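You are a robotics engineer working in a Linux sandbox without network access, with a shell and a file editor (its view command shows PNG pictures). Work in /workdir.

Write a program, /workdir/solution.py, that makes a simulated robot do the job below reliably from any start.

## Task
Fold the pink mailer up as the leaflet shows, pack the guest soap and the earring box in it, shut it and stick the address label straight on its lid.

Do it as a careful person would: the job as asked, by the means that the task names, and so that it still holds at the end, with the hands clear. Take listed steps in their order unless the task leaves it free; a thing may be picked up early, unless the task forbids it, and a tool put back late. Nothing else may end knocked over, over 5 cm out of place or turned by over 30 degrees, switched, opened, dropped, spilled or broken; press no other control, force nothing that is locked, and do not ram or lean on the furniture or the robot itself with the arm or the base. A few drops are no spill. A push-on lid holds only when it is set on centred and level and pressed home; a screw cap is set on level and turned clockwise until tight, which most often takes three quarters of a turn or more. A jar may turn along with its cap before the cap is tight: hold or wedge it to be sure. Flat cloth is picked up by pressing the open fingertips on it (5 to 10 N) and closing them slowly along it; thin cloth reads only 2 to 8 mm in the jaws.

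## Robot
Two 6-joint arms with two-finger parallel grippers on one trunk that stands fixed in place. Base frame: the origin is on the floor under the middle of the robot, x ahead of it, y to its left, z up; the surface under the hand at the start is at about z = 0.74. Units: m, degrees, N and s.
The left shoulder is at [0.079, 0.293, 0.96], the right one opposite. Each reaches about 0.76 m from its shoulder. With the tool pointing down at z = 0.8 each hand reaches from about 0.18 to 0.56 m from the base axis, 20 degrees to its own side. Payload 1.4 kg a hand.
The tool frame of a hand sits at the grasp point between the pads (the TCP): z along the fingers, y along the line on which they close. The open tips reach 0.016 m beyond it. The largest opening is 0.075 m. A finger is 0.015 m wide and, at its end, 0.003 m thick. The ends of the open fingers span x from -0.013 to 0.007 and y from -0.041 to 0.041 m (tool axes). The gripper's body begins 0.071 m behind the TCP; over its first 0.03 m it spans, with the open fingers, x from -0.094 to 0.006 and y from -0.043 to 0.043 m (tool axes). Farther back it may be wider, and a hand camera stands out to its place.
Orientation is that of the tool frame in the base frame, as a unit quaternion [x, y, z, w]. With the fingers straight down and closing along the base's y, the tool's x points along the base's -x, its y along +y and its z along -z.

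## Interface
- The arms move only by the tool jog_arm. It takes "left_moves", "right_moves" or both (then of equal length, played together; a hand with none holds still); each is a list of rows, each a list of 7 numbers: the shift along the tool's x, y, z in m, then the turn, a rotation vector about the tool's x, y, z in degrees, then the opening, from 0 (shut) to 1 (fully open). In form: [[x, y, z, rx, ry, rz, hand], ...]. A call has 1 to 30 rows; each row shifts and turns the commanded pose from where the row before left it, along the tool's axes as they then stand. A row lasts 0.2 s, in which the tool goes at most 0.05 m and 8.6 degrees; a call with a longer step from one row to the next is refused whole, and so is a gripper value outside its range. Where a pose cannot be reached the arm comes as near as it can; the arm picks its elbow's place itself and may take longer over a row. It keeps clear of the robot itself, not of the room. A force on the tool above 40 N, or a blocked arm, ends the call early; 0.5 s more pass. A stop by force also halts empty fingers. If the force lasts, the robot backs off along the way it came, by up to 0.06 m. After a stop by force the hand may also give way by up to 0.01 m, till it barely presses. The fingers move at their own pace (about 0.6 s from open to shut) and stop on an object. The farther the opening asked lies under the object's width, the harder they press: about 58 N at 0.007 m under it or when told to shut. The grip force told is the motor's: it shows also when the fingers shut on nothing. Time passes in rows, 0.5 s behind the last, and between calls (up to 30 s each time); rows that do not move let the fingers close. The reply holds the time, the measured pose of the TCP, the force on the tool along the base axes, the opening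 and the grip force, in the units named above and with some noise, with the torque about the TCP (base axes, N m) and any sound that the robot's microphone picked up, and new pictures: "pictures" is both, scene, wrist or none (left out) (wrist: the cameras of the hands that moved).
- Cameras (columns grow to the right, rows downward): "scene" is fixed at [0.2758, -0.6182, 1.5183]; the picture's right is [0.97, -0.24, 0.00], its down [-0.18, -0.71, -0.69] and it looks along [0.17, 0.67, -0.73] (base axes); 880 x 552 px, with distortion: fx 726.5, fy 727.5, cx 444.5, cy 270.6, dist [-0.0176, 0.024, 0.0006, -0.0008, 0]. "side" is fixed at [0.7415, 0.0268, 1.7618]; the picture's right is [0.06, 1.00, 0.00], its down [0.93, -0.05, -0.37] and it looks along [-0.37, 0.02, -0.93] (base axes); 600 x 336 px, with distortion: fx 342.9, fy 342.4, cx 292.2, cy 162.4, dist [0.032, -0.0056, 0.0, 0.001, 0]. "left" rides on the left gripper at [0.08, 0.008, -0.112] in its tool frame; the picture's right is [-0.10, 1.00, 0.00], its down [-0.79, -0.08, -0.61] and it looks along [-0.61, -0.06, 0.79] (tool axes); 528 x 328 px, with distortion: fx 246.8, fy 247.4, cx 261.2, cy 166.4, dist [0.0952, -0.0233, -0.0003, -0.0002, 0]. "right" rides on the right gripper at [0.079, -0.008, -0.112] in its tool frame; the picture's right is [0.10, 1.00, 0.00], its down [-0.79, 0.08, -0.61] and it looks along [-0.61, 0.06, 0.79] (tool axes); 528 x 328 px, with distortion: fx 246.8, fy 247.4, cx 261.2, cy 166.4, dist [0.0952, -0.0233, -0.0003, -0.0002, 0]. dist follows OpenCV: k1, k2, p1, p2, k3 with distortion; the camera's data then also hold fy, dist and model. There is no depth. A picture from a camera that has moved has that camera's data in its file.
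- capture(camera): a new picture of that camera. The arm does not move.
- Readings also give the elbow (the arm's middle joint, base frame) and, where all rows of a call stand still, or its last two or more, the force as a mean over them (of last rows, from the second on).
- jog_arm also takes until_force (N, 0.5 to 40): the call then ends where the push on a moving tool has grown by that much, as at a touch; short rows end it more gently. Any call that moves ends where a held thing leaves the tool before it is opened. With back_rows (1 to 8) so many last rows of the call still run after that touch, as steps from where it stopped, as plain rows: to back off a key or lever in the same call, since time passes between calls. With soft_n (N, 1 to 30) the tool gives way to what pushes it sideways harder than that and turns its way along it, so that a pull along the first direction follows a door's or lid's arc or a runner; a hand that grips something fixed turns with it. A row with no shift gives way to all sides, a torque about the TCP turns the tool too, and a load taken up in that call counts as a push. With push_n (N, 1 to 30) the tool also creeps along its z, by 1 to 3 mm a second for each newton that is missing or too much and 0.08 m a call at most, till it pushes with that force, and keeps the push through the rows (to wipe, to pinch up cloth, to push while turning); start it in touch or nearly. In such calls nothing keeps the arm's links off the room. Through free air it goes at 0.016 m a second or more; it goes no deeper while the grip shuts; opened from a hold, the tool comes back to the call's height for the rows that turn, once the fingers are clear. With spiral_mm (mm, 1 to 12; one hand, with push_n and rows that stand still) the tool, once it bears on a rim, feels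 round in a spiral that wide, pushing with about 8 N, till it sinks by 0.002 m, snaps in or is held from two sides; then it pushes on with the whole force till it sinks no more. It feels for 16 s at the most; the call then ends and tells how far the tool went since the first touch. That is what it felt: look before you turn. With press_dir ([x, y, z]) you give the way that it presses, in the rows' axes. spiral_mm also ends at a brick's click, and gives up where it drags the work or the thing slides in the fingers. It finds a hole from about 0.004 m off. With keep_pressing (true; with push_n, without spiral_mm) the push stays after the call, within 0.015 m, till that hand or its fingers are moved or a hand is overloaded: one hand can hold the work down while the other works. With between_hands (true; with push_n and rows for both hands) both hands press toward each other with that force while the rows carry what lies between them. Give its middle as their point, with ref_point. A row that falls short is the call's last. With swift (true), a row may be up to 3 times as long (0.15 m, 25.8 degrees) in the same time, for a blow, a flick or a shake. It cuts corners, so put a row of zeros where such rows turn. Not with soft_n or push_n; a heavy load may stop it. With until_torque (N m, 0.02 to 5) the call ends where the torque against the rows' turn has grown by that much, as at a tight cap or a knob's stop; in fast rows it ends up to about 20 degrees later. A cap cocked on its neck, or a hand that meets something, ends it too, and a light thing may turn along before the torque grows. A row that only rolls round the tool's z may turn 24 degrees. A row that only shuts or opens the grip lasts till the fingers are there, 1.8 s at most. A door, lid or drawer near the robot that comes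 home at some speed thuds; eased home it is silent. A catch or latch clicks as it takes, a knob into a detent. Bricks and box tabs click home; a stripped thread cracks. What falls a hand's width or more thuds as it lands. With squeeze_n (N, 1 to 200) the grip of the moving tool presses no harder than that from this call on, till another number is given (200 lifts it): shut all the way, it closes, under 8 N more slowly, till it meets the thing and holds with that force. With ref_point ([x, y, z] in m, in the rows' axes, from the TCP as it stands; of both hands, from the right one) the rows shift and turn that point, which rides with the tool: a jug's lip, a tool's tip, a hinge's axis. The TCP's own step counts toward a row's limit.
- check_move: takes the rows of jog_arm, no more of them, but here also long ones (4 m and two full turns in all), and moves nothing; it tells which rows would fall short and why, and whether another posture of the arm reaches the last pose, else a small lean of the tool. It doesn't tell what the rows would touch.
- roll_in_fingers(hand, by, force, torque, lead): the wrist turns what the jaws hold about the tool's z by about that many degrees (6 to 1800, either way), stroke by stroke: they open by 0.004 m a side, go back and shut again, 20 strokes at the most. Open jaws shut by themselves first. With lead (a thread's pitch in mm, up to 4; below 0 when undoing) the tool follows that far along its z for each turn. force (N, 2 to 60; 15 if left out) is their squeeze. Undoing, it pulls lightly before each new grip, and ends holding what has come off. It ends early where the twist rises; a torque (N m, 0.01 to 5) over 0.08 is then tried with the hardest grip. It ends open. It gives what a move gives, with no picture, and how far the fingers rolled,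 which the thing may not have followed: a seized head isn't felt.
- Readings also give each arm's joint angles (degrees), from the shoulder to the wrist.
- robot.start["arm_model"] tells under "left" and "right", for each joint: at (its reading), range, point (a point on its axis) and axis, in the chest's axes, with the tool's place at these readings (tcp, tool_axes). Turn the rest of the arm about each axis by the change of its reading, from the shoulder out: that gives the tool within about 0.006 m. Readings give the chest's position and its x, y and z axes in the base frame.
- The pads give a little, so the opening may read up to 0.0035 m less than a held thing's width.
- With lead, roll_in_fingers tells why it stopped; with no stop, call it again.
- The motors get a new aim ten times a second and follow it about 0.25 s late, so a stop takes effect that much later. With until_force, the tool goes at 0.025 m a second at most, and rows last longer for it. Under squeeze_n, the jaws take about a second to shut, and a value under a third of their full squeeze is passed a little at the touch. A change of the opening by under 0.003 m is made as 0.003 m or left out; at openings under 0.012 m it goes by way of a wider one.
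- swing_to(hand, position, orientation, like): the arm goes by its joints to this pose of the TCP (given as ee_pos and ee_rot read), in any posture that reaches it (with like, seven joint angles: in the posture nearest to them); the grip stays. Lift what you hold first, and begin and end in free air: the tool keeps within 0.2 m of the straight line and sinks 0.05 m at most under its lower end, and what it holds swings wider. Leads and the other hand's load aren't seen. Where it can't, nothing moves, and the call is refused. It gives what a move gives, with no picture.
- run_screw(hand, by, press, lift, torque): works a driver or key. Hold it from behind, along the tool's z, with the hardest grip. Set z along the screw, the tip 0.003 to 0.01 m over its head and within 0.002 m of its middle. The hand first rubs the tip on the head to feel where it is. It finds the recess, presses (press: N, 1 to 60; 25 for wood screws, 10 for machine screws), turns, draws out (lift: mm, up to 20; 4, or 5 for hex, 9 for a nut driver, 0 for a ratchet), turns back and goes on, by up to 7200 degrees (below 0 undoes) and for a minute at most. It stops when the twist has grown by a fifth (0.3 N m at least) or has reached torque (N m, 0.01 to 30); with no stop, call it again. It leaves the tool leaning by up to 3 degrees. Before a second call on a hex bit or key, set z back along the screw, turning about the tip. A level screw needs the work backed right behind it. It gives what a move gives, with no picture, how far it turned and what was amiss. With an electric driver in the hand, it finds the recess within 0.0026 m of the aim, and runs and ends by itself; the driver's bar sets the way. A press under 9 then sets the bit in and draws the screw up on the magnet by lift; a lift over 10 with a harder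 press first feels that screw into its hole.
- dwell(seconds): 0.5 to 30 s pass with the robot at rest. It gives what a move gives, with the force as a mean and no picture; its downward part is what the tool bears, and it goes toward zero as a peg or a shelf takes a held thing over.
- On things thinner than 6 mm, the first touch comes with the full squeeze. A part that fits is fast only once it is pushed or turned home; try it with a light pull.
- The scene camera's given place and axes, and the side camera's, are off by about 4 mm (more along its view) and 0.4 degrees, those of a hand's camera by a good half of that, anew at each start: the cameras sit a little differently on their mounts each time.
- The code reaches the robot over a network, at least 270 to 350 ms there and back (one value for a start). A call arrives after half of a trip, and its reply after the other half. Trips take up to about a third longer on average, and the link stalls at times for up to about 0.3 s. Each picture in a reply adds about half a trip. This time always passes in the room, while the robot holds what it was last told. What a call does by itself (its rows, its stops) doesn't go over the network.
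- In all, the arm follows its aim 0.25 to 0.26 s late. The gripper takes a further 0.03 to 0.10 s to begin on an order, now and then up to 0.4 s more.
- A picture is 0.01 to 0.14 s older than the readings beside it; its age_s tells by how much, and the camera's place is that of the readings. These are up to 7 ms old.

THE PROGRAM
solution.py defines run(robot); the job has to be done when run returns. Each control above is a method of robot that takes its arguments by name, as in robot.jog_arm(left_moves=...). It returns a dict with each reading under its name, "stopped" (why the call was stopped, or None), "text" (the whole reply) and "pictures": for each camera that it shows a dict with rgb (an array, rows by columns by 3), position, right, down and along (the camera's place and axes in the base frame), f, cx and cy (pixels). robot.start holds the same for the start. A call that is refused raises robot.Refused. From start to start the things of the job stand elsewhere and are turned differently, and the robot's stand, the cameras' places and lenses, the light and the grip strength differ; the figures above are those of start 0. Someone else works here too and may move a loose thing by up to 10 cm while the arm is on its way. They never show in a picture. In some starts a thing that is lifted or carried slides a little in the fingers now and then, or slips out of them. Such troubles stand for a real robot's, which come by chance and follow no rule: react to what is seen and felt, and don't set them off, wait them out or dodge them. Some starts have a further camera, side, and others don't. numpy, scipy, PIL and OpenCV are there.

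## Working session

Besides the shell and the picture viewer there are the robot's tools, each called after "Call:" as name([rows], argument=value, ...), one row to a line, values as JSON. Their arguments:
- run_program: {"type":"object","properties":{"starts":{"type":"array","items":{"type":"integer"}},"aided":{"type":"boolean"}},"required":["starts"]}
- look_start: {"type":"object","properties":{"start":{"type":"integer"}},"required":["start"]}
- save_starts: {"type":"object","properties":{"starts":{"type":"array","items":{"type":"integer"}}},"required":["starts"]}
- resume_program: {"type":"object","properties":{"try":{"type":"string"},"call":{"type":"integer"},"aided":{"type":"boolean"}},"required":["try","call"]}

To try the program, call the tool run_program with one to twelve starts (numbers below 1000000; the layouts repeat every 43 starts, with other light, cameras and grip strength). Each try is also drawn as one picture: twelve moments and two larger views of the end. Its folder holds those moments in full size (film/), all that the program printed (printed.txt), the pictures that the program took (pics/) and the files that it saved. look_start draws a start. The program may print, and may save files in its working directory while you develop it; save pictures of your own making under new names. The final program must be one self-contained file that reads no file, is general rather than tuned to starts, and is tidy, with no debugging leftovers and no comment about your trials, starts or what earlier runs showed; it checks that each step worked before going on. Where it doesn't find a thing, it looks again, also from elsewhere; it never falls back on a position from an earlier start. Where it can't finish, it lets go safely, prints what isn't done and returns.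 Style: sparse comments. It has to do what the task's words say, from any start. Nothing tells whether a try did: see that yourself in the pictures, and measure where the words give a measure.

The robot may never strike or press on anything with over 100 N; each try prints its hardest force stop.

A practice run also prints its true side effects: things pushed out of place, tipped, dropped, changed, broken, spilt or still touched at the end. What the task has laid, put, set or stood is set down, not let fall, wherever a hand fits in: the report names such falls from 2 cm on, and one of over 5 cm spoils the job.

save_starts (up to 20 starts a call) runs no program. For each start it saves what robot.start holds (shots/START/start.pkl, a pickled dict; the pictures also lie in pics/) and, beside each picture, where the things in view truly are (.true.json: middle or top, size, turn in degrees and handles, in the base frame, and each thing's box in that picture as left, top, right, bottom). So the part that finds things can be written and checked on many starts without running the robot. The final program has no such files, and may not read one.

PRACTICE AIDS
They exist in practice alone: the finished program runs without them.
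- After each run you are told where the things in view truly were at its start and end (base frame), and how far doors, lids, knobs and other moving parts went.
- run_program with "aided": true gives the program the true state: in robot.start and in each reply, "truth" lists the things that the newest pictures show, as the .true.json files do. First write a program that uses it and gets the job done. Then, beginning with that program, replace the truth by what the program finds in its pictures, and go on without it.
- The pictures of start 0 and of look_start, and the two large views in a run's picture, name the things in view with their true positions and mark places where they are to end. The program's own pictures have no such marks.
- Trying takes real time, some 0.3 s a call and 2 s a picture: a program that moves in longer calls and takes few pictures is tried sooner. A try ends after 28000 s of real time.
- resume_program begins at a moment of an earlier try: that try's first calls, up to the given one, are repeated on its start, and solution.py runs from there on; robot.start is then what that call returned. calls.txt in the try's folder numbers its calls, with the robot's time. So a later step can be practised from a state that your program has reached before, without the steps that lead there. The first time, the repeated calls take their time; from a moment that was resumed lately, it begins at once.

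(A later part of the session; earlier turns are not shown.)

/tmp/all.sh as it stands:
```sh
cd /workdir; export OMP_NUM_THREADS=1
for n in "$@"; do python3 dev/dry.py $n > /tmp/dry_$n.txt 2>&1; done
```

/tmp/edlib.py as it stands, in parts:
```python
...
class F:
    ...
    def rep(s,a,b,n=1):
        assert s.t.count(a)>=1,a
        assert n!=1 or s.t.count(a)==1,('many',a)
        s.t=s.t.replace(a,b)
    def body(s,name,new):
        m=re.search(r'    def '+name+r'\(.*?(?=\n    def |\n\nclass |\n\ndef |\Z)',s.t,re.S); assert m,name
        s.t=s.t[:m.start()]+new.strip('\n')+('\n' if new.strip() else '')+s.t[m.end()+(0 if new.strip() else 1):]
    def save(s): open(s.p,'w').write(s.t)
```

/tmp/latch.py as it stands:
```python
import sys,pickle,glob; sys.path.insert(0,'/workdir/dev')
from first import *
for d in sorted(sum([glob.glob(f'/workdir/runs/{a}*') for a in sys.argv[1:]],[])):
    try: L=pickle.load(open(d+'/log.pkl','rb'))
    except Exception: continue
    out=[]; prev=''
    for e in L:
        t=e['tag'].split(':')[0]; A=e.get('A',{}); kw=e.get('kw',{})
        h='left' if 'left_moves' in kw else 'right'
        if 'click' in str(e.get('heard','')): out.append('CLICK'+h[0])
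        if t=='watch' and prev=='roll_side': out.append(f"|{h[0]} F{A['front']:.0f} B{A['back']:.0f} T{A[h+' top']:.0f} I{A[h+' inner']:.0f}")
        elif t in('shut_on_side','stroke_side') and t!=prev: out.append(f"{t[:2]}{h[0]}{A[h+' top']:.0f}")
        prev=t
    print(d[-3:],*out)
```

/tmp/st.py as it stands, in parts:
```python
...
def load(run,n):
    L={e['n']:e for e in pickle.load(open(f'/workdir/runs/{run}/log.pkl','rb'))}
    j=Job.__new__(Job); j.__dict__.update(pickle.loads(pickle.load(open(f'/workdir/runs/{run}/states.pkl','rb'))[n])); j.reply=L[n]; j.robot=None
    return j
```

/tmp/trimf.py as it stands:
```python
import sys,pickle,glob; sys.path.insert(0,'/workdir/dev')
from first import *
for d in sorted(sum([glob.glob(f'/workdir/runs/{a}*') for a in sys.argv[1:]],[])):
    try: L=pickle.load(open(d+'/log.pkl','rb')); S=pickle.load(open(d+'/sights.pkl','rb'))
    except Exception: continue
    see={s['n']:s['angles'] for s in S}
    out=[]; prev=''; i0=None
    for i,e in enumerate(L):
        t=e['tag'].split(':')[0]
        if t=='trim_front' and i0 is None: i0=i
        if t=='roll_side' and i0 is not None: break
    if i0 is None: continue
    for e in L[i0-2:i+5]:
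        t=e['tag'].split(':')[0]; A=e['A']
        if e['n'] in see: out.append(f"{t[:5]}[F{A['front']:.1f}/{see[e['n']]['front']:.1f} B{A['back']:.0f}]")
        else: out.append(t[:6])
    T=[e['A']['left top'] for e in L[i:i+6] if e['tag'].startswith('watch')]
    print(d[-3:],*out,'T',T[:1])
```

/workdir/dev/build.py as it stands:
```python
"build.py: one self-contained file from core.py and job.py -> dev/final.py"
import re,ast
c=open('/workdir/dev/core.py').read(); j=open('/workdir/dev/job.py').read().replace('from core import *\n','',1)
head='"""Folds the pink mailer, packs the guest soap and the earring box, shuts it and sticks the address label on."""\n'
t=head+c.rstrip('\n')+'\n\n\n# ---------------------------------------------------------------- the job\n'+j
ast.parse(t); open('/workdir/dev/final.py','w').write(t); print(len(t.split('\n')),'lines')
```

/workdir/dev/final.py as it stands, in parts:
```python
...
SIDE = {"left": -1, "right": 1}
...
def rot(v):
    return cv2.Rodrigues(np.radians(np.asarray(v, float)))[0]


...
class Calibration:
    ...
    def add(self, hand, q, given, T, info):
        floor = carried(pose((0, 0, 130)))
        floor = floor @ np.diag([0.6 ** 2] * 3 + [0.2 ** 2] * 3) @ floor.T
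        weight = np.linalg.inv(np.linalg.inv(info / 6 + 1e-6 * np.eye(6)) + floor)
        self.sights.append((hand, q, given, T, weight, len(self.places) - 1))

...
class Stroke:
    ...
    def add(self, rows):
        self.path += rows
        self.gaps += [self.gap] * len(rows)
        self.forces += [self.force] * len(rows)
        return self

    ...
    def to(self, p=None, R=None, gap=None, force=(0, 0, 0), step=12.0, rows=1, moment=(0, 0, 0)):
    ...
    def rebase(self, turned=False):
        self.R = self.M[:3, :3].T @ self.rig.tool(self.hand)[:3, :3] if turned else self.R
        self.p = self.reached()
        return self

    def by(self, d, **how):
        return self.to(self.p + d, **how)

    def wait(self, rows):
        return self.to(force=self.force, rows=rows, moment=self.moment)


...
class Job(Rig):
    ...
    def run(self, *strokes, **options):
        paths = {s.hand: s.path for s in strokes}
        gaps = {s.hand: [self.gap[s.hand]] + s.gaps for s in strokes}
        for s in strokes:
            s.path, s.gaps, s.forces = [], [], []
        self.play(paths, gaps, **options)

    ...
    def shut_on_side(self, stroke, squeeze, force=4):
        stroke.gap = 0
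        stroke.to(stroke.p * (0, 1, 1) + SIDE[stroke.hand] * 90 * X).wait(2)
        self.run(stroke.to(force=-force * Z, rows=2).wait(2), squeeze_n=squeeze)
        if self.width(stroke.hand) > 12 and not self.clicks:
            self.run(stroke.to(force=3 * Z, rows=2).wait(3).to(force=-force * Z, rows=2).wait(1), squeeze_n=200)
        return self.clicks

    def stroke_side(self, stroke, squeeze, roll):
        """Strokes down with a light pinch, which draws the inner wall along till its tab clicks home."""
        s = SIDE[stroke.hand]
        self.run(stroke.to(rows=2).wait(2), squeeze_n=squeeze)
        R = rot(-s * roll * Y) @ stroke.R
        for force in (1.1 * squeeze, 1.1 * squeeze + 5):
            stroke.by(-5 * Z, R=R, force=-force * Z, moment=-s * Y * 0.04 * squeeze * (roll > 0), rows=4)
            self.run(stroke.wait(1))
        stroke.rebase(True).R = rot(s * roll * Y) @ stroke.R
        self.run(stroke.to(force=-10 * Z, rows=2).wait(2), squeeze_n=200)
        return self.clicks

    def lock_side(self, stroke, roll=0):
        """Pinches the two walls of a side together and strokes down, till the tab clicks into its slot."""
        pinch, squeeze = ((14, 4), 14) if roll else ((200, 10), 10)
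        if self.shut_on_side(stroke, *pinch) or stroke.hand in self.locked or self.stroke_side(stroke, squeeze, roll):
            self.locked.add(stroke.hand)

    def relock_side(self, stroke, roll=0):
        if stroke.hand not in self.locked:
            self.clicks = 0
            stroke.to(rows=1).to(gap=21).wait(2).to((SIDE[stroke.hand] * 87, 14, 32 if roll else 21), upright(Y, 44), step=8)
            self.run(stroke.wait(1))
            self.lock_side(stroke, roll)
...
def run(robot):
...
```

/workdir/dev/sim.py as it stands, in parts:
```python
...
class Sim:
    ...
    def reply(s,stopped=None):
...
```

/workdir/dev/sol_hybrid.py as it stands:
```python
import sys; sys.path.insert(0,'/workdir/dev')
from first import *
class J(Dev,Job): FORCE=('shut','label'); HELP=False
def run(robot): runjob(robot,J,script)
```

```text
truly, parts that move: pink mailer right outer wall turns from 90 (shut) to 0 (open) degrees: -0 at the start, -0 to 90.5 on the way, 89.6 at the end; pink mailer right wall top turns from 90 (shut) to 0 (open) degrees: -0 at the start, -0 to 94.2 on the way, 93.6 at the end; pink mailer right back ear turns from 90 (shut) to 0 (open) degrees: 0 at the start, 0 to 172 on the way, 89.5 at the end; pink mailer right inner wall turns from 90 (shut) to 0 (open) degrees: -0 at the start, -0 to 112.2 on the way, 85.7 at the end; pink mailer right front ear turns from 90 (shut) to 0 (open) degrees: -0 at the start, -27.9 to 172 on the way, 89.6 at the end; pink mailer left front ear turns from 90 (shut) to 0 (open) degrees: -0 at the start, -27.9 to 172 on the way, 89.8 at the end; pink mailer back wall turns from 90 (shut) to 0 (open) degrees: -0 at the start, -0 to 92.7 on the way, 91.2 at the end; pink mailer right lid wing turns from 90 (shut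) to 0 (open) degrees: 0 at the start, 0 to 172 on the way, 103 at the end

start 544: the program ran to its end; ended at 767 s after 240 calls; force stops 0; side effects: none; picture: runs/081_start544/film.png
truly, at the start (base frame, m): pink mailer middle [0.344, -0.091, 0.741], turned -38.0 degrees; guest soap middle [0.411, 0.238, 0.749], turned 111.0 degrees; pink mailer inside top [0.347, -0.088, 0.743], turned -38.0 degrees; earring box middle [0.421, 0.36, 0.749], turned 49.0 degrees; address label middle [0.372, -0.416, 0.815], turned -95.0 degrees; pink mailer front wall middle [0.293, -0.155, 0.741], turned to 0.0 degrees (shut 90.0, open 0.0); pink mailer left lid wing middle [0.363, 0.101, 0.741], turned to 0.0 degrees (shut 90.0, open 0.0); pink mailer left back ear middle [0.306, 0.042, 0.741], turned to 0.0 degrees (shut 90.0, open 0.0); pink mailer left front ear middle [0.206, -0.084, 0.741], turned to -0.0 degrees (shut 90.0, open 0.0); pink mailer right front ear middle [0.382, -0.224, 0.741], turned to -0.0 degrees (shut 90.0, open 0.0); pink mailer left outer wall middle [0.247, -0.014, 0.741], turned to -0.0 degrees (shut 90.0, open 0.0); pink mailer right outer wall middle [0.441, -0.168, 0.741], turned to -0.0 degrees (shut 90.0, open 0.0); pink mailer left wall top middle [0.22, 0.007, 0.741], turned to -0.0 degrees (shut 90.0, open 0.0); pink mailer lid middle [0.445, 0.037, 0.741], turned to -0.0 degrees (shut 90.0, open 0.0); pink mailer left inner wall middle [0.195, 0.028, 0.741], turned to -0.0 degrees (shut 90.0, open 0.0); pink mailer back wall middle [0.395, -0.026, 0.741], turned to -0.0 degrees (shut 90.0, open 0.0)
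truly, at the end (base frame, m): pink mailer middle [0.429, -0.004, 0.741], turned -56.0 degrees; pink mailer inside top [0.433, -0.002, 0.743], turned -56.0 degrees; earring box middle [0.443, -0.023, 0.752], turned 125.0 degrees; address label middle [0.443, -0.021, 0.802], turned -56.0 degrees; pink mailer left wall top middle [0.379, 0.071, 0.803], turned to 81.7 degrees (shut 90.0, open 0.0); pink mailer left back ear middle [0.403, 0.086, 0.77], turned to 89.5 degrees (shut 90.0, open 0.0); pink mailer left outer wall middle [0.378, 0.074, 0.772], turned to 89.6 degrees (shut 90.0, open 0.0); pink mailer left inner wall middle [0.382, 0.068, 0.774], turned to 97.5 degrees (shut 90.0, open 0.0); pink mailer left lid wing middle [0.388, 0.061, 0.778], turned to 102.1 degrees (shut 90.0, open 0.0); pink mailer left front ear middle [0.355, 0.054, 0.771], turned to 89.8 degrees (shut 90.0, open 0.0); pink mailer right wall top middle [0.479, -0.079, 0.802], turned to 93.1 degrees (shut 90.0, open 0.0); pink mailer front wall middle [0.386, -0.033, 0.772], turned to 89.3 degrees (shut 90.0, open 0.0); pink mailer right lid wing middle [0.473, -0.068, 0.778], turned to 103.1 degrees (shut 90.0, open 0.0); pink mailer right outer wall middle [0.481, -0.082, 0.772], turned to 89.6 degrees (shut 90.0, open 0.0); pink mailer tuck flap middle [0.389, -0.031, 0.771], turned to 88.1 degrees (shut 90.0, open 0.0); pink mailer right inner wall middle [0.477, -0.076, 0.772], turned to 86.3 degrees (shut 90.0, open 0.0)
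truly, parts that move: pink mailer front wall turns from 90 (shut) to 0 (open) degrees: 0 at the start, 0 to 148.8 on the way, 89.3 at the end; pink mailer left lid wing turns from 90 (shut) to 0 (open) degrees: 0 at the start, -0.1 to 172 on the way, 102.1 at the end; pink mailer left back ear turns from 90 (shut) to 0 (open) degrees: 0 at the start, 0 to 172 on the way, 89.5 at the end; pink mailer left front ear turns from 90 (shut) to 0 (open) degrees: -0 at the start, -35.9 to 172 on the way, 89.8 at the end; pink mailer right front ear turns from 90 (shut) to 0 (open) degrees: -0 at the start, -35.9 to 172 on the way, 89.5 at the end; pink mailer left outer wall turns from 90 (shut) to 0 (open) degrees: -0 at the start, -0 to 90.4 on the way, 89.6 at the end; pink mailer right outer wall turns from 90 (shut) to 0 (open) degrees: -0 at the start, -0 to 90.5 on the way, 89.6 at the end; pink mailer left wall top turns from 90 (shut) to 0 (open) degrees: -0 at the start, -0 to 98.8 on the way, 81.7 at the end
```

```bash
cd /workdir; cp dev/final_075.py solution.py; python3 /tmp/latch.py 081; grep -H "TROUBLE\|FAILED\|Traceback\|STOP" runs/081_*/log.txt | cut -c10-220
```

```text
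533 |l F90 B86 T97 I64 shl70 stl72 CLICKl |r F90 B86 T99 I58 shr79 str70 CLICKr
534 |l F86 B89 T99 I58 shl77 stl71 CLICKl |r F88 B89 T98 I62 shr70 str70 CLICKr
535 |l F90 B86 T99 I59 shl78 stl70 CLICKl |r F90 B88 T99 I60 shr79 str70 shr77 str77 CLICKr
536 |l F91 B89 T99 I61 shl70 stl70 CLICKl |r F91 B90 T98 I61 shr76 str70 CLICKr
537 |l F88 B88 T99 I60 shl77 stl69 CLICKl |r F88 B89 T91 I70 shr68 str69 CLICKr
538 |l F89 B88 T99 I58 shl77 stl70 CLICKl |r F89 B89 T99 I59 shr70 str70 CLICKr
539 |l F87 B88 T99 I59 shl69 stl69 CLICKl |r F88 B88 T99 I60 shr69 str69 CLICKr
540 |l F87 B87 T99 I60 shl69 stl69 CLICKl shl82 stl82 |r F88 B87 T98 I60 shr68 str69 CLICKr shl82 stl82 shl83 stl83 shl86 stl86 shr82 shl86 stl86 shl86 stl86 shl86 stl86 shl86 stl86
541 |l F85 B87 T99 I60 shl69 stl70 CLICKl |r F88 B88 T96 I66 shr70 str70 CLICKr
542 |l F86 B87 T99 I59 shl83 stl77 shl69 stl69 CLICKl |r F88 B87 T97 I63 shr69 str69 CLICKr
543 |l F88 B86 T98 I61 shl80 stl69 shl74 stl74 |r F88 B82 T77 I86 shr68 str68 CLICKr shr78 shl80 stl79 CLICKl
544 |l F89 B88 T99 I60 shl80 stl76 shl69 stl69 CLICKl |r F89 B88 T98 I60 shr70 str70 CLICKr
start540/log.txt:128 409s stroke_side:665 l[-92.2  24.7  26.1] F[-1 -3  5] w9.3 M(-2,6,-0) LBE=90 LFE=90 LI=99 LT=82 LW=90 RBE=90 RFE=84 RI=1 RT=1 RW=32 RWg=-1 STOP row 6 (left hand): the force on the tool passe
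start540/log.txt:TROUBLE stopped in row 6 (left hand): the force on the tool passed its limit at 40 N (the readings are from after the  ['build_walls:705', 'first_side:693', 'lock_side:673', 'stroke_side:665']
start542/log.txt:93 261s fold_front:449 l[-38.5 -30.4  52.2] F[ 2  1 -2] w29.9 r[23.2 29.2  7.6] F[-1  5  8] w0.0 M(-2,20,-2) B=22 F=88 LBE=91 LFE=0 LT=-0 LW=0 L=-0 RBE=91 RFE=0 RT=-0 RW=1 STOP row 8 (right hand
start542/log.txt:TROUBLE stopped in row 8 (right hand): the force on the tool passed its limit at 40 N (the readings are from after the ['fold_front:449', 'run:272', 'play:861']
start542/log.txt:TROUBLE the front wall did not come up ['fold_front:454']
start542/log.txt:185 533s watch:259 r[80.5 24.8 26.9] F[0 0 0] w24.3 M(-2,14,-1) B=87 LBE=90 LFE=90 LI=98 LT=82 LW=90 RBE=90 RFE=91 RI=63 RT=97 RW=90 STOP row 4 (right hand): the held thing left the tool; the co
start542/log.txt:TROUBLE the lid caught on its way down ['close_lid:951', 'shut_lid:891']
start543/log.txt:110 367s stroke_side:665 l[-91.9  27.7  29.9] F[-3 -7 15] w8.6 M(-4,5,-0) LBE=90 LFE=90 LI=107 LT=73 LW=90 LWg=0 RBE=86 RFE=93 RT=1 RW=28 RWg=0 STOP row 6 (left hand): the force on the tool pass
start543/log.txt:TROUBLE stopped in row 6 (left hand): the force on the tool passed its limit at 40 N (the readings are from after the  ['build_walls:705', 'first_side:693', 'lock_side:673', 'stroke_side:665']
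start543/log.txt:176 532s bear:995 l[33.2 23.8 29. ] F[ 1 -1  3] w36.7 M(1,13,3) soap(-35,18,11,93,t0) box(28,18,11,1,t0) B=89 F=89 LI=97 LT=82 L=-1 RBE=90 RFE=90 RI=102 RT=78 RW=90 RWg=0 STOP row 8 (left hand):
start543/log.txt:TROUBLE the earring box slipped out of the fingers ['pack:1037', 'lay_in:1051', 'stow:1054', 'put:1001']
```

```bash
cd /workdir; cmp solution.py dev/final_075.py && echo same; python3 /tmp/lab.py 081 2>&1 | cut -c1-160 | tail -14; grep -A7 "^12[2] " runs/081_start540/log.txt | cut -c1-210; echo; grep -A7 "^10[6] " runs/081_start543/log.txt | cut -c1-210
```

```text
same
533 z[ 0.3  0.9 -0.4] x1 Merr4,1 (3,-6,-4)tip3,-2 (3,-4,-4)tip5,-0 (2,-1,-2)tip4,0 (3,2,0)tip4,0 (2,2,-1) (2,1,-1)
534 z[ 0.3  0.9 -0.4] x1 Merr2,4 (4,-1,-2)tip4,0 (2,0,-3)tip3,2 (-4,-9,0)tip-4,-11 (-4,-6,1)tip-4,-11 (-3,-7,1) (-5,-8,1)
535 z[ 0.   0.9 -0.4] x-1 Merr0,-2 (2,-1,4)tip-2,2 (4,2,3)tip-3,3 (-2,-1,2)tip-7,-2 (-3,2,0)tip-7,-3 (-3,1,1) (-2,0,0)
536 z[ 0.   0.9 -0.4] x-1 Merr1,-2 (3,1,2)tip-1,3 (-0,4,3)tip-3,2 (-3,1,0)tip-3,-4 (-3,2,-1)tip-3,-5 (-3,2,-1) (-2,1,-1)
537 z[ 0.   0.9 -0.4] x-1 Merr2,2 (0,-1,4)tip-5,2 (-1,-2,4)tip-5,2 (-3,-1,2)tip-8,2 (-2,2,0)tip-7,2 (-2,-0,1) (-1,-1,0)
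538 z[ 0.   0.9 -0.4] x1 Merr1,3 (2,-1,-3)tip-4,1 (1,-1,-4)tip-2,1 (1,1,-2)tip-3,0 (2,3,0)tip-2,0 (2,2,1) (1,1,1)
539 z[-0.3  0.9 -0.4] x-1 Merr3,-2 (-1,1,3)tip-5,3 (-1,3,3)tip-5,1 (-5,1,1)tip-6,-4 (-5,2,-1)tip-7,-5 (-5,2,-1) (-4,1,-1)
540 z[-0.5  0.8 -0.3] x-1 Merr2,2 (1,-2,4)tip-5,1 (1,-5,4)tip-5,-1 (0,-4,1)tip-6,-2 (-0,-1,0)tip-6,-2 (-1,-1,0) (1,-2,0)
541 z[ 0.   0.9 -0.4] x1 Merr2,-0 (-1,-2,-4)tip-1,3 (-1,-2,-4)tip-1,2 (1,-1,-1)tip-0,1 (1,1,0)tip0,1 (1,-0,0) (1,-0,0)
542 z[ 0.   0.9 -0.4] x-1 Merr-1,2 (-1,-2,4)tip-4,3 (2,-4,4)tip-3,3 (-1,-4,1)tip-7,2 (-3,-2,0)tip-7,1 (-2,-2,0) (-2,-2,0)
543 z[ 0.3  0.9 -0.4] x1 Merr3,-2 (5,-3,-3)tip3,1 (3,-0,-4)tip3,1 (1,0,-1)tip0,-2 (2,2,0)tip0,-2 (1,1,1) (0,1,0)
544 z[-0.5  0.8 -0.3] x-1 Merr3,0 (3,-6,4)tip-8,-1 (3,-5,4)tip-7,-1 (2,-0,1)tip-8,1 (2,3,0)tip-7,2 (0,3,0) (2,2,0)
122 397s roll_side:630 l[-77.6  27.8  34.2] F[-2 -2  4] w33.8 M(-0,8,-0) LBE=91 LFE=90 LI=46 LT=99 LW=90 RBE=90 RFE=84 RI=1 RT=1 RW=32 RWg=-1
123 399s watch:259 l[-83.   25.9  32. ] F[0 2 0] w24.3 M(-0,8,1) LBE=90 LFE=90 LI=60 LT=99 LW=90 RBE=90 RFE=84 RI=1 RT=1 RW=32 RWg=-1
124 399s look:940 M(-0,8,1) LBE=90 LFE=90 LI=60 LT=99 LW=90 RBE=90 RFE=84 RI=1 RT=1 RW=32 RWg=-1
   see 0.76 0.1s [ 2 -2 -1] LI:94/60 LT:84/99
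125 403s shut_on_side:653 l[-91.1  21.7  28.9] F[-1 -3 12] w8.5 M(-1,6,1) LBE=90 LFE=90 LI=111 LT=69 LW=90 RBE=90 RFE=84 RI=1 RT=1 RW=32 RWg=-1
126 405s stroke_side:661 l[-90.6  23.5  30.9] F[1 0 5] w8.5 M(-1,6,1) LBE=90 LFE=90 LI=111 LT=69 LW=90 RBE=90 RFE=84 RI=1 RT=1 RW=32 RWg=-1
127 407s stroke_side:665 l[-91.6  22.   27.7] F[-1 -7 23] w8.5 M(-2,6,1) LBE=90 LFE=90 LI=110 LT=70 LW=90 RBE=90 RFE=84 RI=1 RT=1 RW=32 RWg=-1
128 409s stroke_side:665 l[-92.2  24.7  26.1] F[-1 -3  5] w9.3 M(-2,6,-0) LBE=90 LFE=90 LI=99 LT=82 LW=90 RBE=90 RFE=84 RI=1 RT=1 RW=32 RWg=-1 STOP row 6 (left hand): the force on the tool passed its limit at 4

106 358s shut_on_side:653 l[-86.7  21.9  29.1] F[-5 -7 19] w16.9 M(-4,3,1) LBE=91 LFE=93 LI=87 LT=80 LW=90 LWg=0 RBE=87 RFE=93 RT=1 RW=28 RWg=0
107 361s shut_on_side:655 l[-89.8  24.   29.7] F[-1  4  9] w8.6 M(-4,4,1) LBE=90 LFE=90 LI=111 LT=69 LW=90 LWg=0 RBE=86 RFE=93 RT=1 RW=28 RWg=0
108 363s stroke_side:661 l[-90.   25.4  31.4] F[0 3 1] w8.6 M(-4,4,1) LBE=90 LFE=90 LI=111 LT=69 LW=90 LWg=0 RBE=87 RFE=93 RT=1 RW=28 RWg=0
109 365s stroke_side:665 l[-91.6  23.4  28.2] F[-2 -6 23] w8.6 M(-4,4,1) LBE=90 LFE=90 LI=111 LT=69 LW=90 LWg=0 RBE=87 RFE=93 RT=1 RW=28 RWg=0
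110 367s stroke_side:665 l[-91.9  27.7  29.9] F[-3 -7 15] w8.6 M(-4,5,-0) LBE=90 LFE=90 LI=107 LT=73 LW=90 LWg=0 RBE=86 RFE=93 RT=1 RW=28 RWg=0 STOP row 6 (left hand): the force on the tool passed its limit at 
TROUBLE stopped in row 6 (left hand): the force on the tool passed its limit at 40 N (the readings are from after the  ['build_walls:705', 'first_side:693', 'lock_side:673', 'stroke_side:665']
111 368s retreat:306 l[-93.5  23.9  24.7] F[ 0 -1  0] w30.6 r[88.4 30.5 44.6] F[-1  0  1] w24.1 M(-4,3,-0) LBE=90 LFE=90 LI=105 LT=74 LW=90 RBE=86 RFE=93 RI=1 RT=1 RW=28 RWg=0
112 374s retreat:309 l[-178.8  -79.5  193.9] F[ 1  2 -2] w0.0 r[177.6 -57.  199.9] F[-2  1 -2] w0.0 M(-4,3,-0) LFE=90 LI=105 LT=74 LW=90 LWg=0 RBE=86 RFE=93 RI=1 RT=1 RW=28 RWg=0
```

```bash
cd /workdir; python3 /tmp/trimf.py 081 | sed 's/watch //g; s/look//g; s/roll_s //g' | cut -c1-200; sed -n "$(grep -n '    def command' dev/core.py | cut -d: -f1),+22p" dev/core.py; sed -n "$(grep -n '    def play' dev/core.py | cut -d: -f1),+62p" dev/core.py
```

```text
    def command(self, hand, T, force=(0, 0, 0), tip=TIP, moment=(0, 0, 0)):
        arm = self.arms[hand]
        q = arm.joints_near(T, self.joints(hand), tip)
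        if arm.room(q) < -5:
            raise Unreachable("a hand would meet the robot's base")
        lead = arm.strain(q, force, tip, moment)
        while abs(lead).max() > 0.5 and arm.room(q + lead) < 3:
            lead *= 0.85
        return arm.forward(q + lead)

    def reaches(self, hand, *poses, room=5, margin=3, elbow=0):
        arm = self.arms[hand]
        try:
            for T in poses:
                q = arm.joints_for(T, margin=margin)
                arm.solve(pose(8 * unit(T[:3, 3] - arm.points[1])) @ T, q)
                if arm.room(q) < room or not elbow < q[2] < 148:
                    return False
        except Unreachable:
            return False
        return True

    def balls(self, hand, T):
    def play(self, paths, gaps=None, rest=0, pictures="none", load=None, **options):
        """Runs rows of commanded poses. With a load named, they end where it leaves the fingers."""
        gaps = gaps or {}
        paths = {h: list(paths.get(h) or [self.aim[h]]) for h in HANDS if h in paths or h in gaps}
        count = max(len(p) for p in [*paths.values(), *map(np.atleast_1d, gaps.values())]) + rest
        pad = lambda items: list(items) + [items[-1]] * (count - len(items))
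        paths = {h: pad(p) for h, p in paths.items()}
        gaps = {h: pad(np.atleast_1d(gaps.get(h, self.gap[h]))) for h in paths}
        done = 0
        while done < count:
            part, rows = {}, {}
            for h, path in paths.items():
                part[h] = [self.aim[h]]
                for T in path[done:done + 30]:
                    d = offset(inv(part[h][-1]) @ T)
                    share = min(1, 49 / (np.linalg.norm(d[:3]) + 1e-9), 8.5 / (np.linalg.norm(d[3:]) + 1e-9))
                    part[h].append(part[h][-1] @ nudge(share * d))
                steps = [offset(inv(a) @ b) / (1000, 1000, 1000, 1, 1, 1) for a, b in zip(part[h], part[h][1:])]
                rows[h + "_moves"] = [[*map(float, s), float(np.clip(g / OPEN, 0, 1))]
                                      for s, g in zip(steps, gaps[h][done:])]
            row = min(count - done, 30)
            try:
                self.reply = self.robot.jog_arm(**rows, pictures=pictures if done + row == count else "none", **options)
            except self.robot.Refused as refusal:
                raise Blocked(str(refusal))
            self.clicks += "click" in str(self.reply.get("heard", ""))
            why = self.reply["stopped"] or "".join(str(v) for k, v in self.reply.items() if "out of reach" in k)
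            named = re.search(r"row (\d+)", why)
            row = min(row, int(named.group(1))) if named else row
            done += row
            for h in paths:
                self.gap[h] = gaps[h][done - 1]
                self.aim[h] = self.reading(h) if why else part[h][row]
            if why:
                self.adrift |= set(HANDS)
                if "left the tool" not in why:
                    raise Blocked(why)
                if load:
                    raise Trouble(f"the {load} slipped out of the fingers")

    def settle(self):
        """After a stop the commanded pose is known only roughly; a swing in free air sets it anew."""
        for hand in sorted(self.adrift):
            T = self.aim[hand]
            try:
                self.reply = self.robot.swing_to(
                    hand=hand, position=list(T[:3, 3] / 1000), like=list(self.reply[hand + "_joint angles"]),
                    orientation=list(Rotation.from_matrix(T[:3, :3]).as_quat()))
            except self.robot.Refused:
                continue
            self.adrift.discard(hand)

    def line(self, hand, commands, step=35.0, turn=8.0, start=None):
        path, last = [], self.aim[hand] if start is None else start
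        for T in commands:
            d = offset(inv(last) @ T)
            n = max(1, int(np.ceil(max(np.linalg.norm(d[:3]) / step, np.linalg.norm(d[3:]) / turn) - 1e-6)))
            path += [blend(last, T, (i + 1) / n) for i in range(n)]
            last = T
        return path

    def route(self, hand, poses, step=35.0, turn=8.0, start=None):
        return self.line(hand, [self.command(hand, T) for T in poses], step, turn, start)
```

```bash
cd /workdir; cat > /tmp/strk.py <<'E'
import sys,pickle,glob; sys.path.insert(0,'/workdir/dev')
from first import *
rows=[]
for d in sorted(sum([glob.glob(f'/workdir/runs/{a}*') for a in sys.argv[1:]],[])):
    try: L=pickle.load(open(d+'/log.pkl','rb'))
    except Exception: continue
    for i,e in enumerate(L):
        if e['tag'].startswith('stroke_side') and not L[i-1]['tag'].startswith('stroke_side'):
            h='left' if 'left_moves' in e['kw'] else 'right'
            if e['A'][h+' top']>79: continue
            c=lambda x:'C' if 'click' in str(x.get('heard','')) else ('S' if x.get('stopped') else '-')
            f=lambda x:np.linalg.norm(x[h+'_contact_force'])
            rows.append((round(e[h+'_grasp_force']),round(L[i-1][h+'_grasp_force']),d[-3:]+h[0],e['kw']['squeeze_n'],round(f(L[i+1])),c(L[i+1]),round(f(L[i+2])),c(L[i+2]),c(L[i+3])))
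rows.sort()
import collections
print(collections.Counter((r[0]//3*3,r[5]+r[7]+r[8]) for r in rows))
for r in rows:
    if r[0]>13 or r[4]>22 or r[6]>26 or r[5]!='C' and r[7]!='C': print(*r)
E
python3 /tmp/strk.py 081 074 072 069; python3 /tmp/trimf.py 081 | head -3; grep -h "front_in\|front_out" runs/081_*/log.txt | awk '{print $3}' | sort | uniq -c
```

```text
Counter({(12, 'C--'): 82, (12, '---'): 9, (9, '---'): 6, (12, '-C-'): 6, (6, '---'): 1, (15, 'C--'): 1, (15, '-C-'): 1, (24, '-C-'): 1, (30, '---'): 1, (36, '-S-'): 1, (36, '---'): 1, (39, '-C-'): 1, (42, '---'): 1})
8 9 350l 14 21 - 17 - -
10 34 354l 10 17 - 14 - -
11 32 372l 10 18 - 17 - -
11 32 544l 10 19 - 16 - -
11 34 363l 10 19 - 21 - -
11 34 444l 10 19 - 16 - -
11 35 346r 10 18 - 19 - -
12 35 425l 10 20 - 20 - -
12 38 542l 10 18 - 14 - -
12 52 357r 10 19 - 17 - -
12 58 370l 10 20 - 18 - -
12 59 350l 10 13 - 14 - -
12 59 350l 10 16 - 13 - -
13 53 543l 10 14 - 14 - -
13 53 543r 10 12 - 15 - -
13 59 350l 10 17 - 14 - -
14 47 375r 10 13 C 14 - -
14 49 366r 10 14 C 13 - -
14 50 431r 10 13 C 13 - -
14 51 425l 10 14 - 17 C -
14 51 544l 10 13 C 14 - -
14 52 423r 10 15 C 14 - -
14 53 363l 10 16 C 18 - -
14 53 368r 10 14 C 14 - -
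14 53 372r 10 14 C 14 - -
14 54 354l 10 13 C 14 - -
14 54 354r 10 14 C 15 - -
14 54 363r 10 17 C 18 - -
14 54 368l 10 15 C 15 - -
14 54 535l 10 16 C 15 - -
14 54 535r 10 16 C 15 - -
14 55 426r 10 15 C 15 - -
14 55 538l 10 16 C 16 - -
14 56 375l 10 15 C 14 - -
14 56 399r 10 15 C 14 - -
14 56 426l 10 15 C 15 - -
14 56 538r 10 17 C 16 - -
14 57 356l 10 18 C 17 - -
14 57 356r 10 17 C 18 - -
14 57 361l 10 18 C 15 - -
14 57 366l 10 15 C 14 - -
14 57 399l 10 15 C 15 - -
14 57 422r 10 17 C 13 - -
14 57 533r 10 15 C 16 - -
14 58 370l 10 12 - 14 C -
15 57 361r 10 18 C 18 - -
15 58 542l 10 11 - 15 C -
26 26 420r 10 22 - 28 C -
32 32 431r 10 23 - 32 - -
36 35 543l 10 24 - 17 S -
37 31 535r 10 28 - 36 - -
40 40 540l 10 24 - 6 C -
42 42 369l 10 24 - 33 - -
     19 front_in:588
      2 front_out:595
```

```bash
cd /workdir; grep -A16 "^88 " runs/081_start542/log.txt | cut -c1-190; grep -B9 -A3 "lid caught" runs/081_start542/log.txt | cut -c1-170
```

```text
88 246s retreat:309 l[-200.3  -32.5  166.9] F[ 1 -3  0] w0.0 r[200.3 -43.1 162.7] F[-2  2 -2] w0.0 M(-3,13,2) LBE=91 LFE=0 LI=0 LT=-0 LW=0 RBE=91 RFE=0 RI=0 RT=-0 RW=0
   seeF 0.99 0.3s [ 0  0 -1]
89 250s watch:259 l[-201.4  -27.9  166.6] F[1 0 0] w0.0 r[21.7 84.5  4.9] F[ 0  3 16] w0.0 M(-2,19,0,t23) B=23 F=0 LBE=91 LFE=0 LWg=0 L=0 RBE=91 RT=-0 RW=1 RWg=0 T=0
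   see 0.72 0.0s [-2  1  0]
90 254s fold_front:439 l[-36.5 -41.4  34.9] F[-2 -3  2] w75.0 M(-0,17,0,t23) B=23 F=0 LBE=91 LFE=0 LT=-0 LW=1 L=0 RBE=91 RT=-0 RW=2 RWg=0
91 258s watch:259 r[27.3 23.8  4.9] F[ 3 -1 27] w0.0 M(-0,13,0,t11) B=22 F=19 LBE=91 LFE=0 LT=-0 LW=3 L=0 RBE=91 RFE=0 RT=-0 RW=3
92 258s look:940 M(-0,13,0,t10) B=22 F=19 LBE=91 LFE=0 LT=-0 LW=2 L=0 RBE=91 RFE=0 RT=-0 RW=3
   see 0.79 0.1s [-2 -1 -1]
93 261s fold_front:449 l[-38.5 -30.4  52.2] F[ 2  1 -2] w29.9 r[23.2 29.2  7.6] F[-1  5  8] w0.0 M(-2,20,-2) B=22 F=88 LBE=91 LFE=0 LT=-0 LW=0 L=-0 RBE=91 RFE=0 RT=-0 RW=1 STOP row 8 (right 
TROUBLE stopped in row 8 (right hand): the force on the tool passed its limit at 40 N (the readings are from after the ['fold_front:449', 'run:272', 'play:861']
94 264s retreat:309 l[-202.3  -30.3  167.8] F[ 0  1 -2] w0.0 r[198.6 -49.  161.7] F[-2  3  0] w0.0 M(2,40,-5,t23) F=48 LFE=0 LI=0 LT=-0 LW=0 RBE=91 RFE=0 RI=0 RT=-0 RW=0
95 266s settle:870 l[-202.3  -30.3  166.1] F[ 0 -4 -2] w0.0 r[198.7 -48.7 161.6] F[-1  4  0] w0.0 M(2,40,-5,t23) F=48 LFE=0 LI=0 LT=-0 LW=0 RBE=91 RFE=0 RI=0 RT=-0 RW=0
96 267s settle:870 l[-202.   -30.6  166.2] F[ 0 -3 -1] w0.0 r[201.7 -46.6 162.8] F[-1  5  1] w0.0 M(2,40,-5,t23) F=48 LFE=0 LI=0 LT=-0 LW=0 RBE=91 RFE=0 RI=0 RT=-0 RW=0
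97 267s look:940 M(2,40,-5,t23) F=48 LFE=0 LI=0 LT=-0 LW=0 RBE=91 RFE=0 RI=0 RT=-0 RW=0
98 267s look:940 M(2,40,-5,t23) F=48 LFE=0 LI=0 LT=-0 LW=0 RBE=91 RFE=0 RI=0 RT=-0 RW=0
   seeF 1.04 0.8s [ 0 -3 -1] F:79/48
99 272s watch:259 l[-199.2  -49.3  167.8] F[ 1 -4  0] w0.0 r[31.2 21.9  1.9] F[ 2  1 25] w0.0 M(-4,16,1) B=23 F=48 LBE=91 LW=0 L=0 RBE=91 RFE=0 RI=0 RT=-0 RW=0 RWg=0
260 722s pin_wall:832 r[ 80.8 -25.   65.4] F[ 5 -2 12] w0.0 M(-11,18,-0) soap(-42,10,11,-90,t0) box(21,13,11,88,t0) B=91 F=90 LWg=102 L=1 RBE=90 RFE=90 RI=97 RT=82 RW=90 
261 724s pin_wall:833 r[ 80.5 -26.   64.5] F[ 3  0 16] w0.0 M(-12,18,-0) box(20,13,11,88,t0) B=91 F=90 LWg=102 L=1 RBE=90 RFE=90 RI=96 RT=83 RW=90 RWg=103 T=66
262 729s watch:259 l[ 30.4  34.2 142.1] F[-1  0  5] w55.7 M(-12,18,-0) box(20,14,11,88,t0) B=90 F=90 LWg=102 L=4 RBE=90 RFE=90 RI=96 RT=84 RW=90 RWg=103 T=115
263 729s look:940 M(-12,18,-0) B=90 F=90 LWg=102 L=4 RBE=90 RFE=90 RI=96 RT=84 RW=90 RWg=103 T=115
   see 0.77 0.4s [ 1  0 -1]
264 732s shut_lid:880 l[ 33.8  19.5 118.5] F[2 5 2] w55.5 r[ 86.5 -30.1  63.2] F[ 6  2 22] w0.0 M(-6,13,1) B=90 F=90 LWg=102 L=7 RBE=91 RFE=91 RI=85 RT=94 RW=90 RWg=103 T
265 739s shut_lid:886 l[31.8 -9.5 91. ] F[-2  4  3] w51.6 r[ 84.5 -31.4  63.8] F[ 5  1 20] w0.0 M(-9,8,4,t1) soap(-39,-2,12,-86,t1) box(23,6,12,92,t1) B=91 F=90 LWg=102 L
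266 746s shut_lid:890 l[ 35.3  46.4 224.5] F[-2 -7 -1] w56.2 r[ 84.  -30.   63.5] F[ 3  0 20] w0.0 M(-10,7,4) soap(-40,-4,11,-85,t0) box(22,5,11,92,t0) B=89 F=90 LWg=102 
267 747s shut_lid:890 l[ 34.4  44.5 224.2] F[-3 -7 -2] w56.2 r[ 83.9 -30.   63.5] F[ 5 -1 19] w0.0 M(-10,7,4) B=89 F=90 LWg=102 L=10 RBE=91 RFE=90 RI=85 RT=94 RW=90 RWg=1
TROUBLE the lid caught on its way down ['close_lid:951', 'shut_lid:891']
268 752s retreat:309 l[-169.5  -92.7  196.7] F[0 3 1] w0.0 r[189.  -49.1 193.6] F[-1 -1 -2] w0.0 M(-6,5,4) soap(-36,-5,11,-85,t0) box(26,4,11,92,t0) LFE=89 LI=97 LT=82 LW
   seeF 0.80 0.3s [ 0 -1  1] RT:81/94 RI:99/85
269 757s watch:259 l[-176.   -79.8  195.2] F[2 3 0] w0.0 r[ 88.2 -27.2  74.4] F[ 1 -3  1] w0.0 M(-3,14,-1) B=89 F=90 LWg=102 L=10 RBE=89 RFE=89 RI=85 RT=94 RW=90 RWg=103 
```

```bash
cd /workdir; python3 - <<'E'
import sys; sys.path.insert(0,'/tmp')
from edlib import *
f=F('job.py')
f.body('stroke_side','''    def stroke_side(self, stroke, squeeze, roll):
        """Strokes down with a light pinch, which draws the inner wall along till its tab clicks home."""
        s = SIDE[stroke.hand]
        self.run(stroke.to(rows=2).wait(2), squeeze_n=squeeze)
        if self.reply[stroke.hand + "_grasp_force"] < squeeze + 10:
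            R = rot(-s * roll * Y) @ stroke.R
            for force in (1.1 * squeeze, 1.1 * squeeze + 5):
                stroke.by(-5 * Z, R=R, force=-force * Z, moment=-s * Y * 0.04 * squeeze * (roll > 0), rows=4)
                self.run(stroke.wait(1))
            stroke.rebase(True).R = rot(s * roll * Y) @ stroke.R
        self.run(stroke.to(force=-10 * Z, rows=2).wait(2), squeeze_n=200)
''')
f.body('lock_side','''    def lock_side(self, stroke, roll=0):
        """Pinches the two walls of a side together and strokes down, till the tab clicks into its slot."""
        pinch, squeeze = ((14, 4), 14) if roll else ((200, 10), 10)
        try:
            self.shut_on_side(stroke, *pinch)
            if not self.clicks and stroke.hand not in self.locked:
                self.stroke_side(stroke, squeeze, roll)
        finally:
            if self.clicks:
                self.locked.add(stroke.hand)
''')
f.rep('''force=-force * Z, rows=2).wait(1), squeeze_n=200)
        return self.clicks
''','''force=-force * Z, rows=2).wait(1), squeeze_n=200)
''')
f.save()
E
sed -n "$(grep -n 'def shut_on_side' dev/job.py | cut -d: -f1),+48p" dev/job.py; grep -n "shut_on_side\|stroke_side\|\.clicks" dev/job.py dev/core.py | cut -c1-140
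cp dev/sol_hybrid.py solution.py; (sh /tmp/all.sh 2 16 & sh /tmp/all.sh 12 30; wait); for n in 2 12 16 30; do grep -c labelled /tmp/d_start$n/log.txt; grep -i "error" /tmp/dry_$n.txt; done
python3 dev/build.py && cp dev/final.py dev/final_082.py && cp dev/final.py solution.py; python3 -m pyflakes solution.py 2>&1 | head; diff dev/final_075.py solution.py | grep -c '^[<>]'; grep -n "open(\|pickle\|/workdir\|truth" solution.py | head
```

```text
    def shut_on_side(self, stroke, squeeze, force=4):
        stroke.gap = 0
        stroke.to(stroke.p * (0, 1, 1) + SIDE[stroke.hand] * 90 * X).wait(2)
        self.run(stroke.to(force=-force * Z, rows=2).wait(2), squeeze_n=squeeze)
        if self.width(stroke.hand) > 12 and not self.clicks:
            self.run(stroke.to(force=3 * Z, rows=2).wait(3).to(force=-force * Z, rows=2).wait(1), squeeze_n=200)

    def stroke_side(self, stroke, squeeze, roll):
        """Strokes down with a light pinch, which draws the inner wall along till its tab clicks home."""
        s = SIDE[stroke.hand]
        self.run(stroke.to(rows=2).wait(2), squeeze_n=squeeze)
        if self.reply[stroke.hand + "_grasp_force"] < squeeze + 10:
            R = rot(-s * roll * Y) @ stroke.R
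            for force in (1.1 * squeeze, 1.1 * squeeze + 5):
                stroke.by(-5 * Z, R=R, force=-force * Z, moment=-s * Y * 0.04 * squeeze * (roll > 0), rows=4)
                self.run(stroke.wait(1))
            stroke.rebase(True).R = rot(s * roll * Y) @ stroke.R
        self.run(stroke.to(force=-10 * Z, rows=2).wait(2), squeeze_n=200)

    def lock_side(self, stroke, roll=0):
        """Pinches the two walls of a side together and strokes down, till the tab clicks into its slot."""
        pinch, squeeze = ((14, 4), 14) if roll else ((200, 10), 10)
        try:
            self.shut_on_side(stroke, *pinch)
            if not self.clicks and stroke.hand not in self.locked:
                self.stroke_side(stroke, squeeze, roll)
        finally:
            if self.clicks:
                self.locked.add(stroke.hand)

    def relock_side(self, stroke, roll=0):
        if stroke.hand not in self.locked:
            self.clicks = 0
            stroke.to(rows=1).to(gap=21).wait(2).to((SIDE[stroke.hand] * 87, 14, 32 if roll else 21), upright(Y, 44), step=8)
            self.run(stroke.wait(1))
            self.lock_side(stroke, roll)

    def let_go(self, stroke, gap=30):
        stroke.to(rows=1).to(gap=gap).wait(1).by(vec(0, -16, 75), step=25)
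        self.run(stroke.by(vec(SIDE[stroke.hand] * 30, -10, 45), step=25) if gap > 50 else stroke)

    def first_side(self):
        hold = self.raise_back("right")
        self.trim_back(hold.rebase(True))
        self.trim_front(hold)
        self.trim_back(hold.rebase(True))
        stroke = self.roll_side("left")
        self.lock_side(stroke)
        for turn, roll in ((0, 0), (2, 7), (-5, 0), (4, 0)):
dev/job.py:621:        low, self.clicks = np.clip(self.angles[hand + " wall"] - 9, 4, 40), 0
dev/job.py:633:        if self.angles[hand + " wall"] < 72 and not self.clicks:
dev/job.py:645:        s, self.clicks = SIDE[hand], 0
dev/job.py:650:    def shut_on_side(self, stroke, squeeze, force=4):
dev/job.py:654:        if self.width(stroke.hand) > 12 and not self.clicks:
dev/job.py:657:    def stroke_side(self, stroke, squeeze, roll):
dev/job.py:673:            self.shut_on_side(stroke, *pinch)
dev/job.py:674:            if not self.clicks and stroke.hand not in self.locked:
dev/job.py:675:                self.stroke_side(stroke, squeeze, roll)
dev/job.py:677:            if self.clicks:
dev/job.py:682:            self.clicks = 0
dev/core.py:761:        self.clicks = 0
dev/core.py:850:            self.clicks += "click" in str(self.reply.get("heard", ""))
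1
1
1
1
2498 lines
python3.13: No module named pyflakes
65
```

```bash
cd /workdir
cmp solution.py dev/final_082.py && echo ok
```

```text
ok
```

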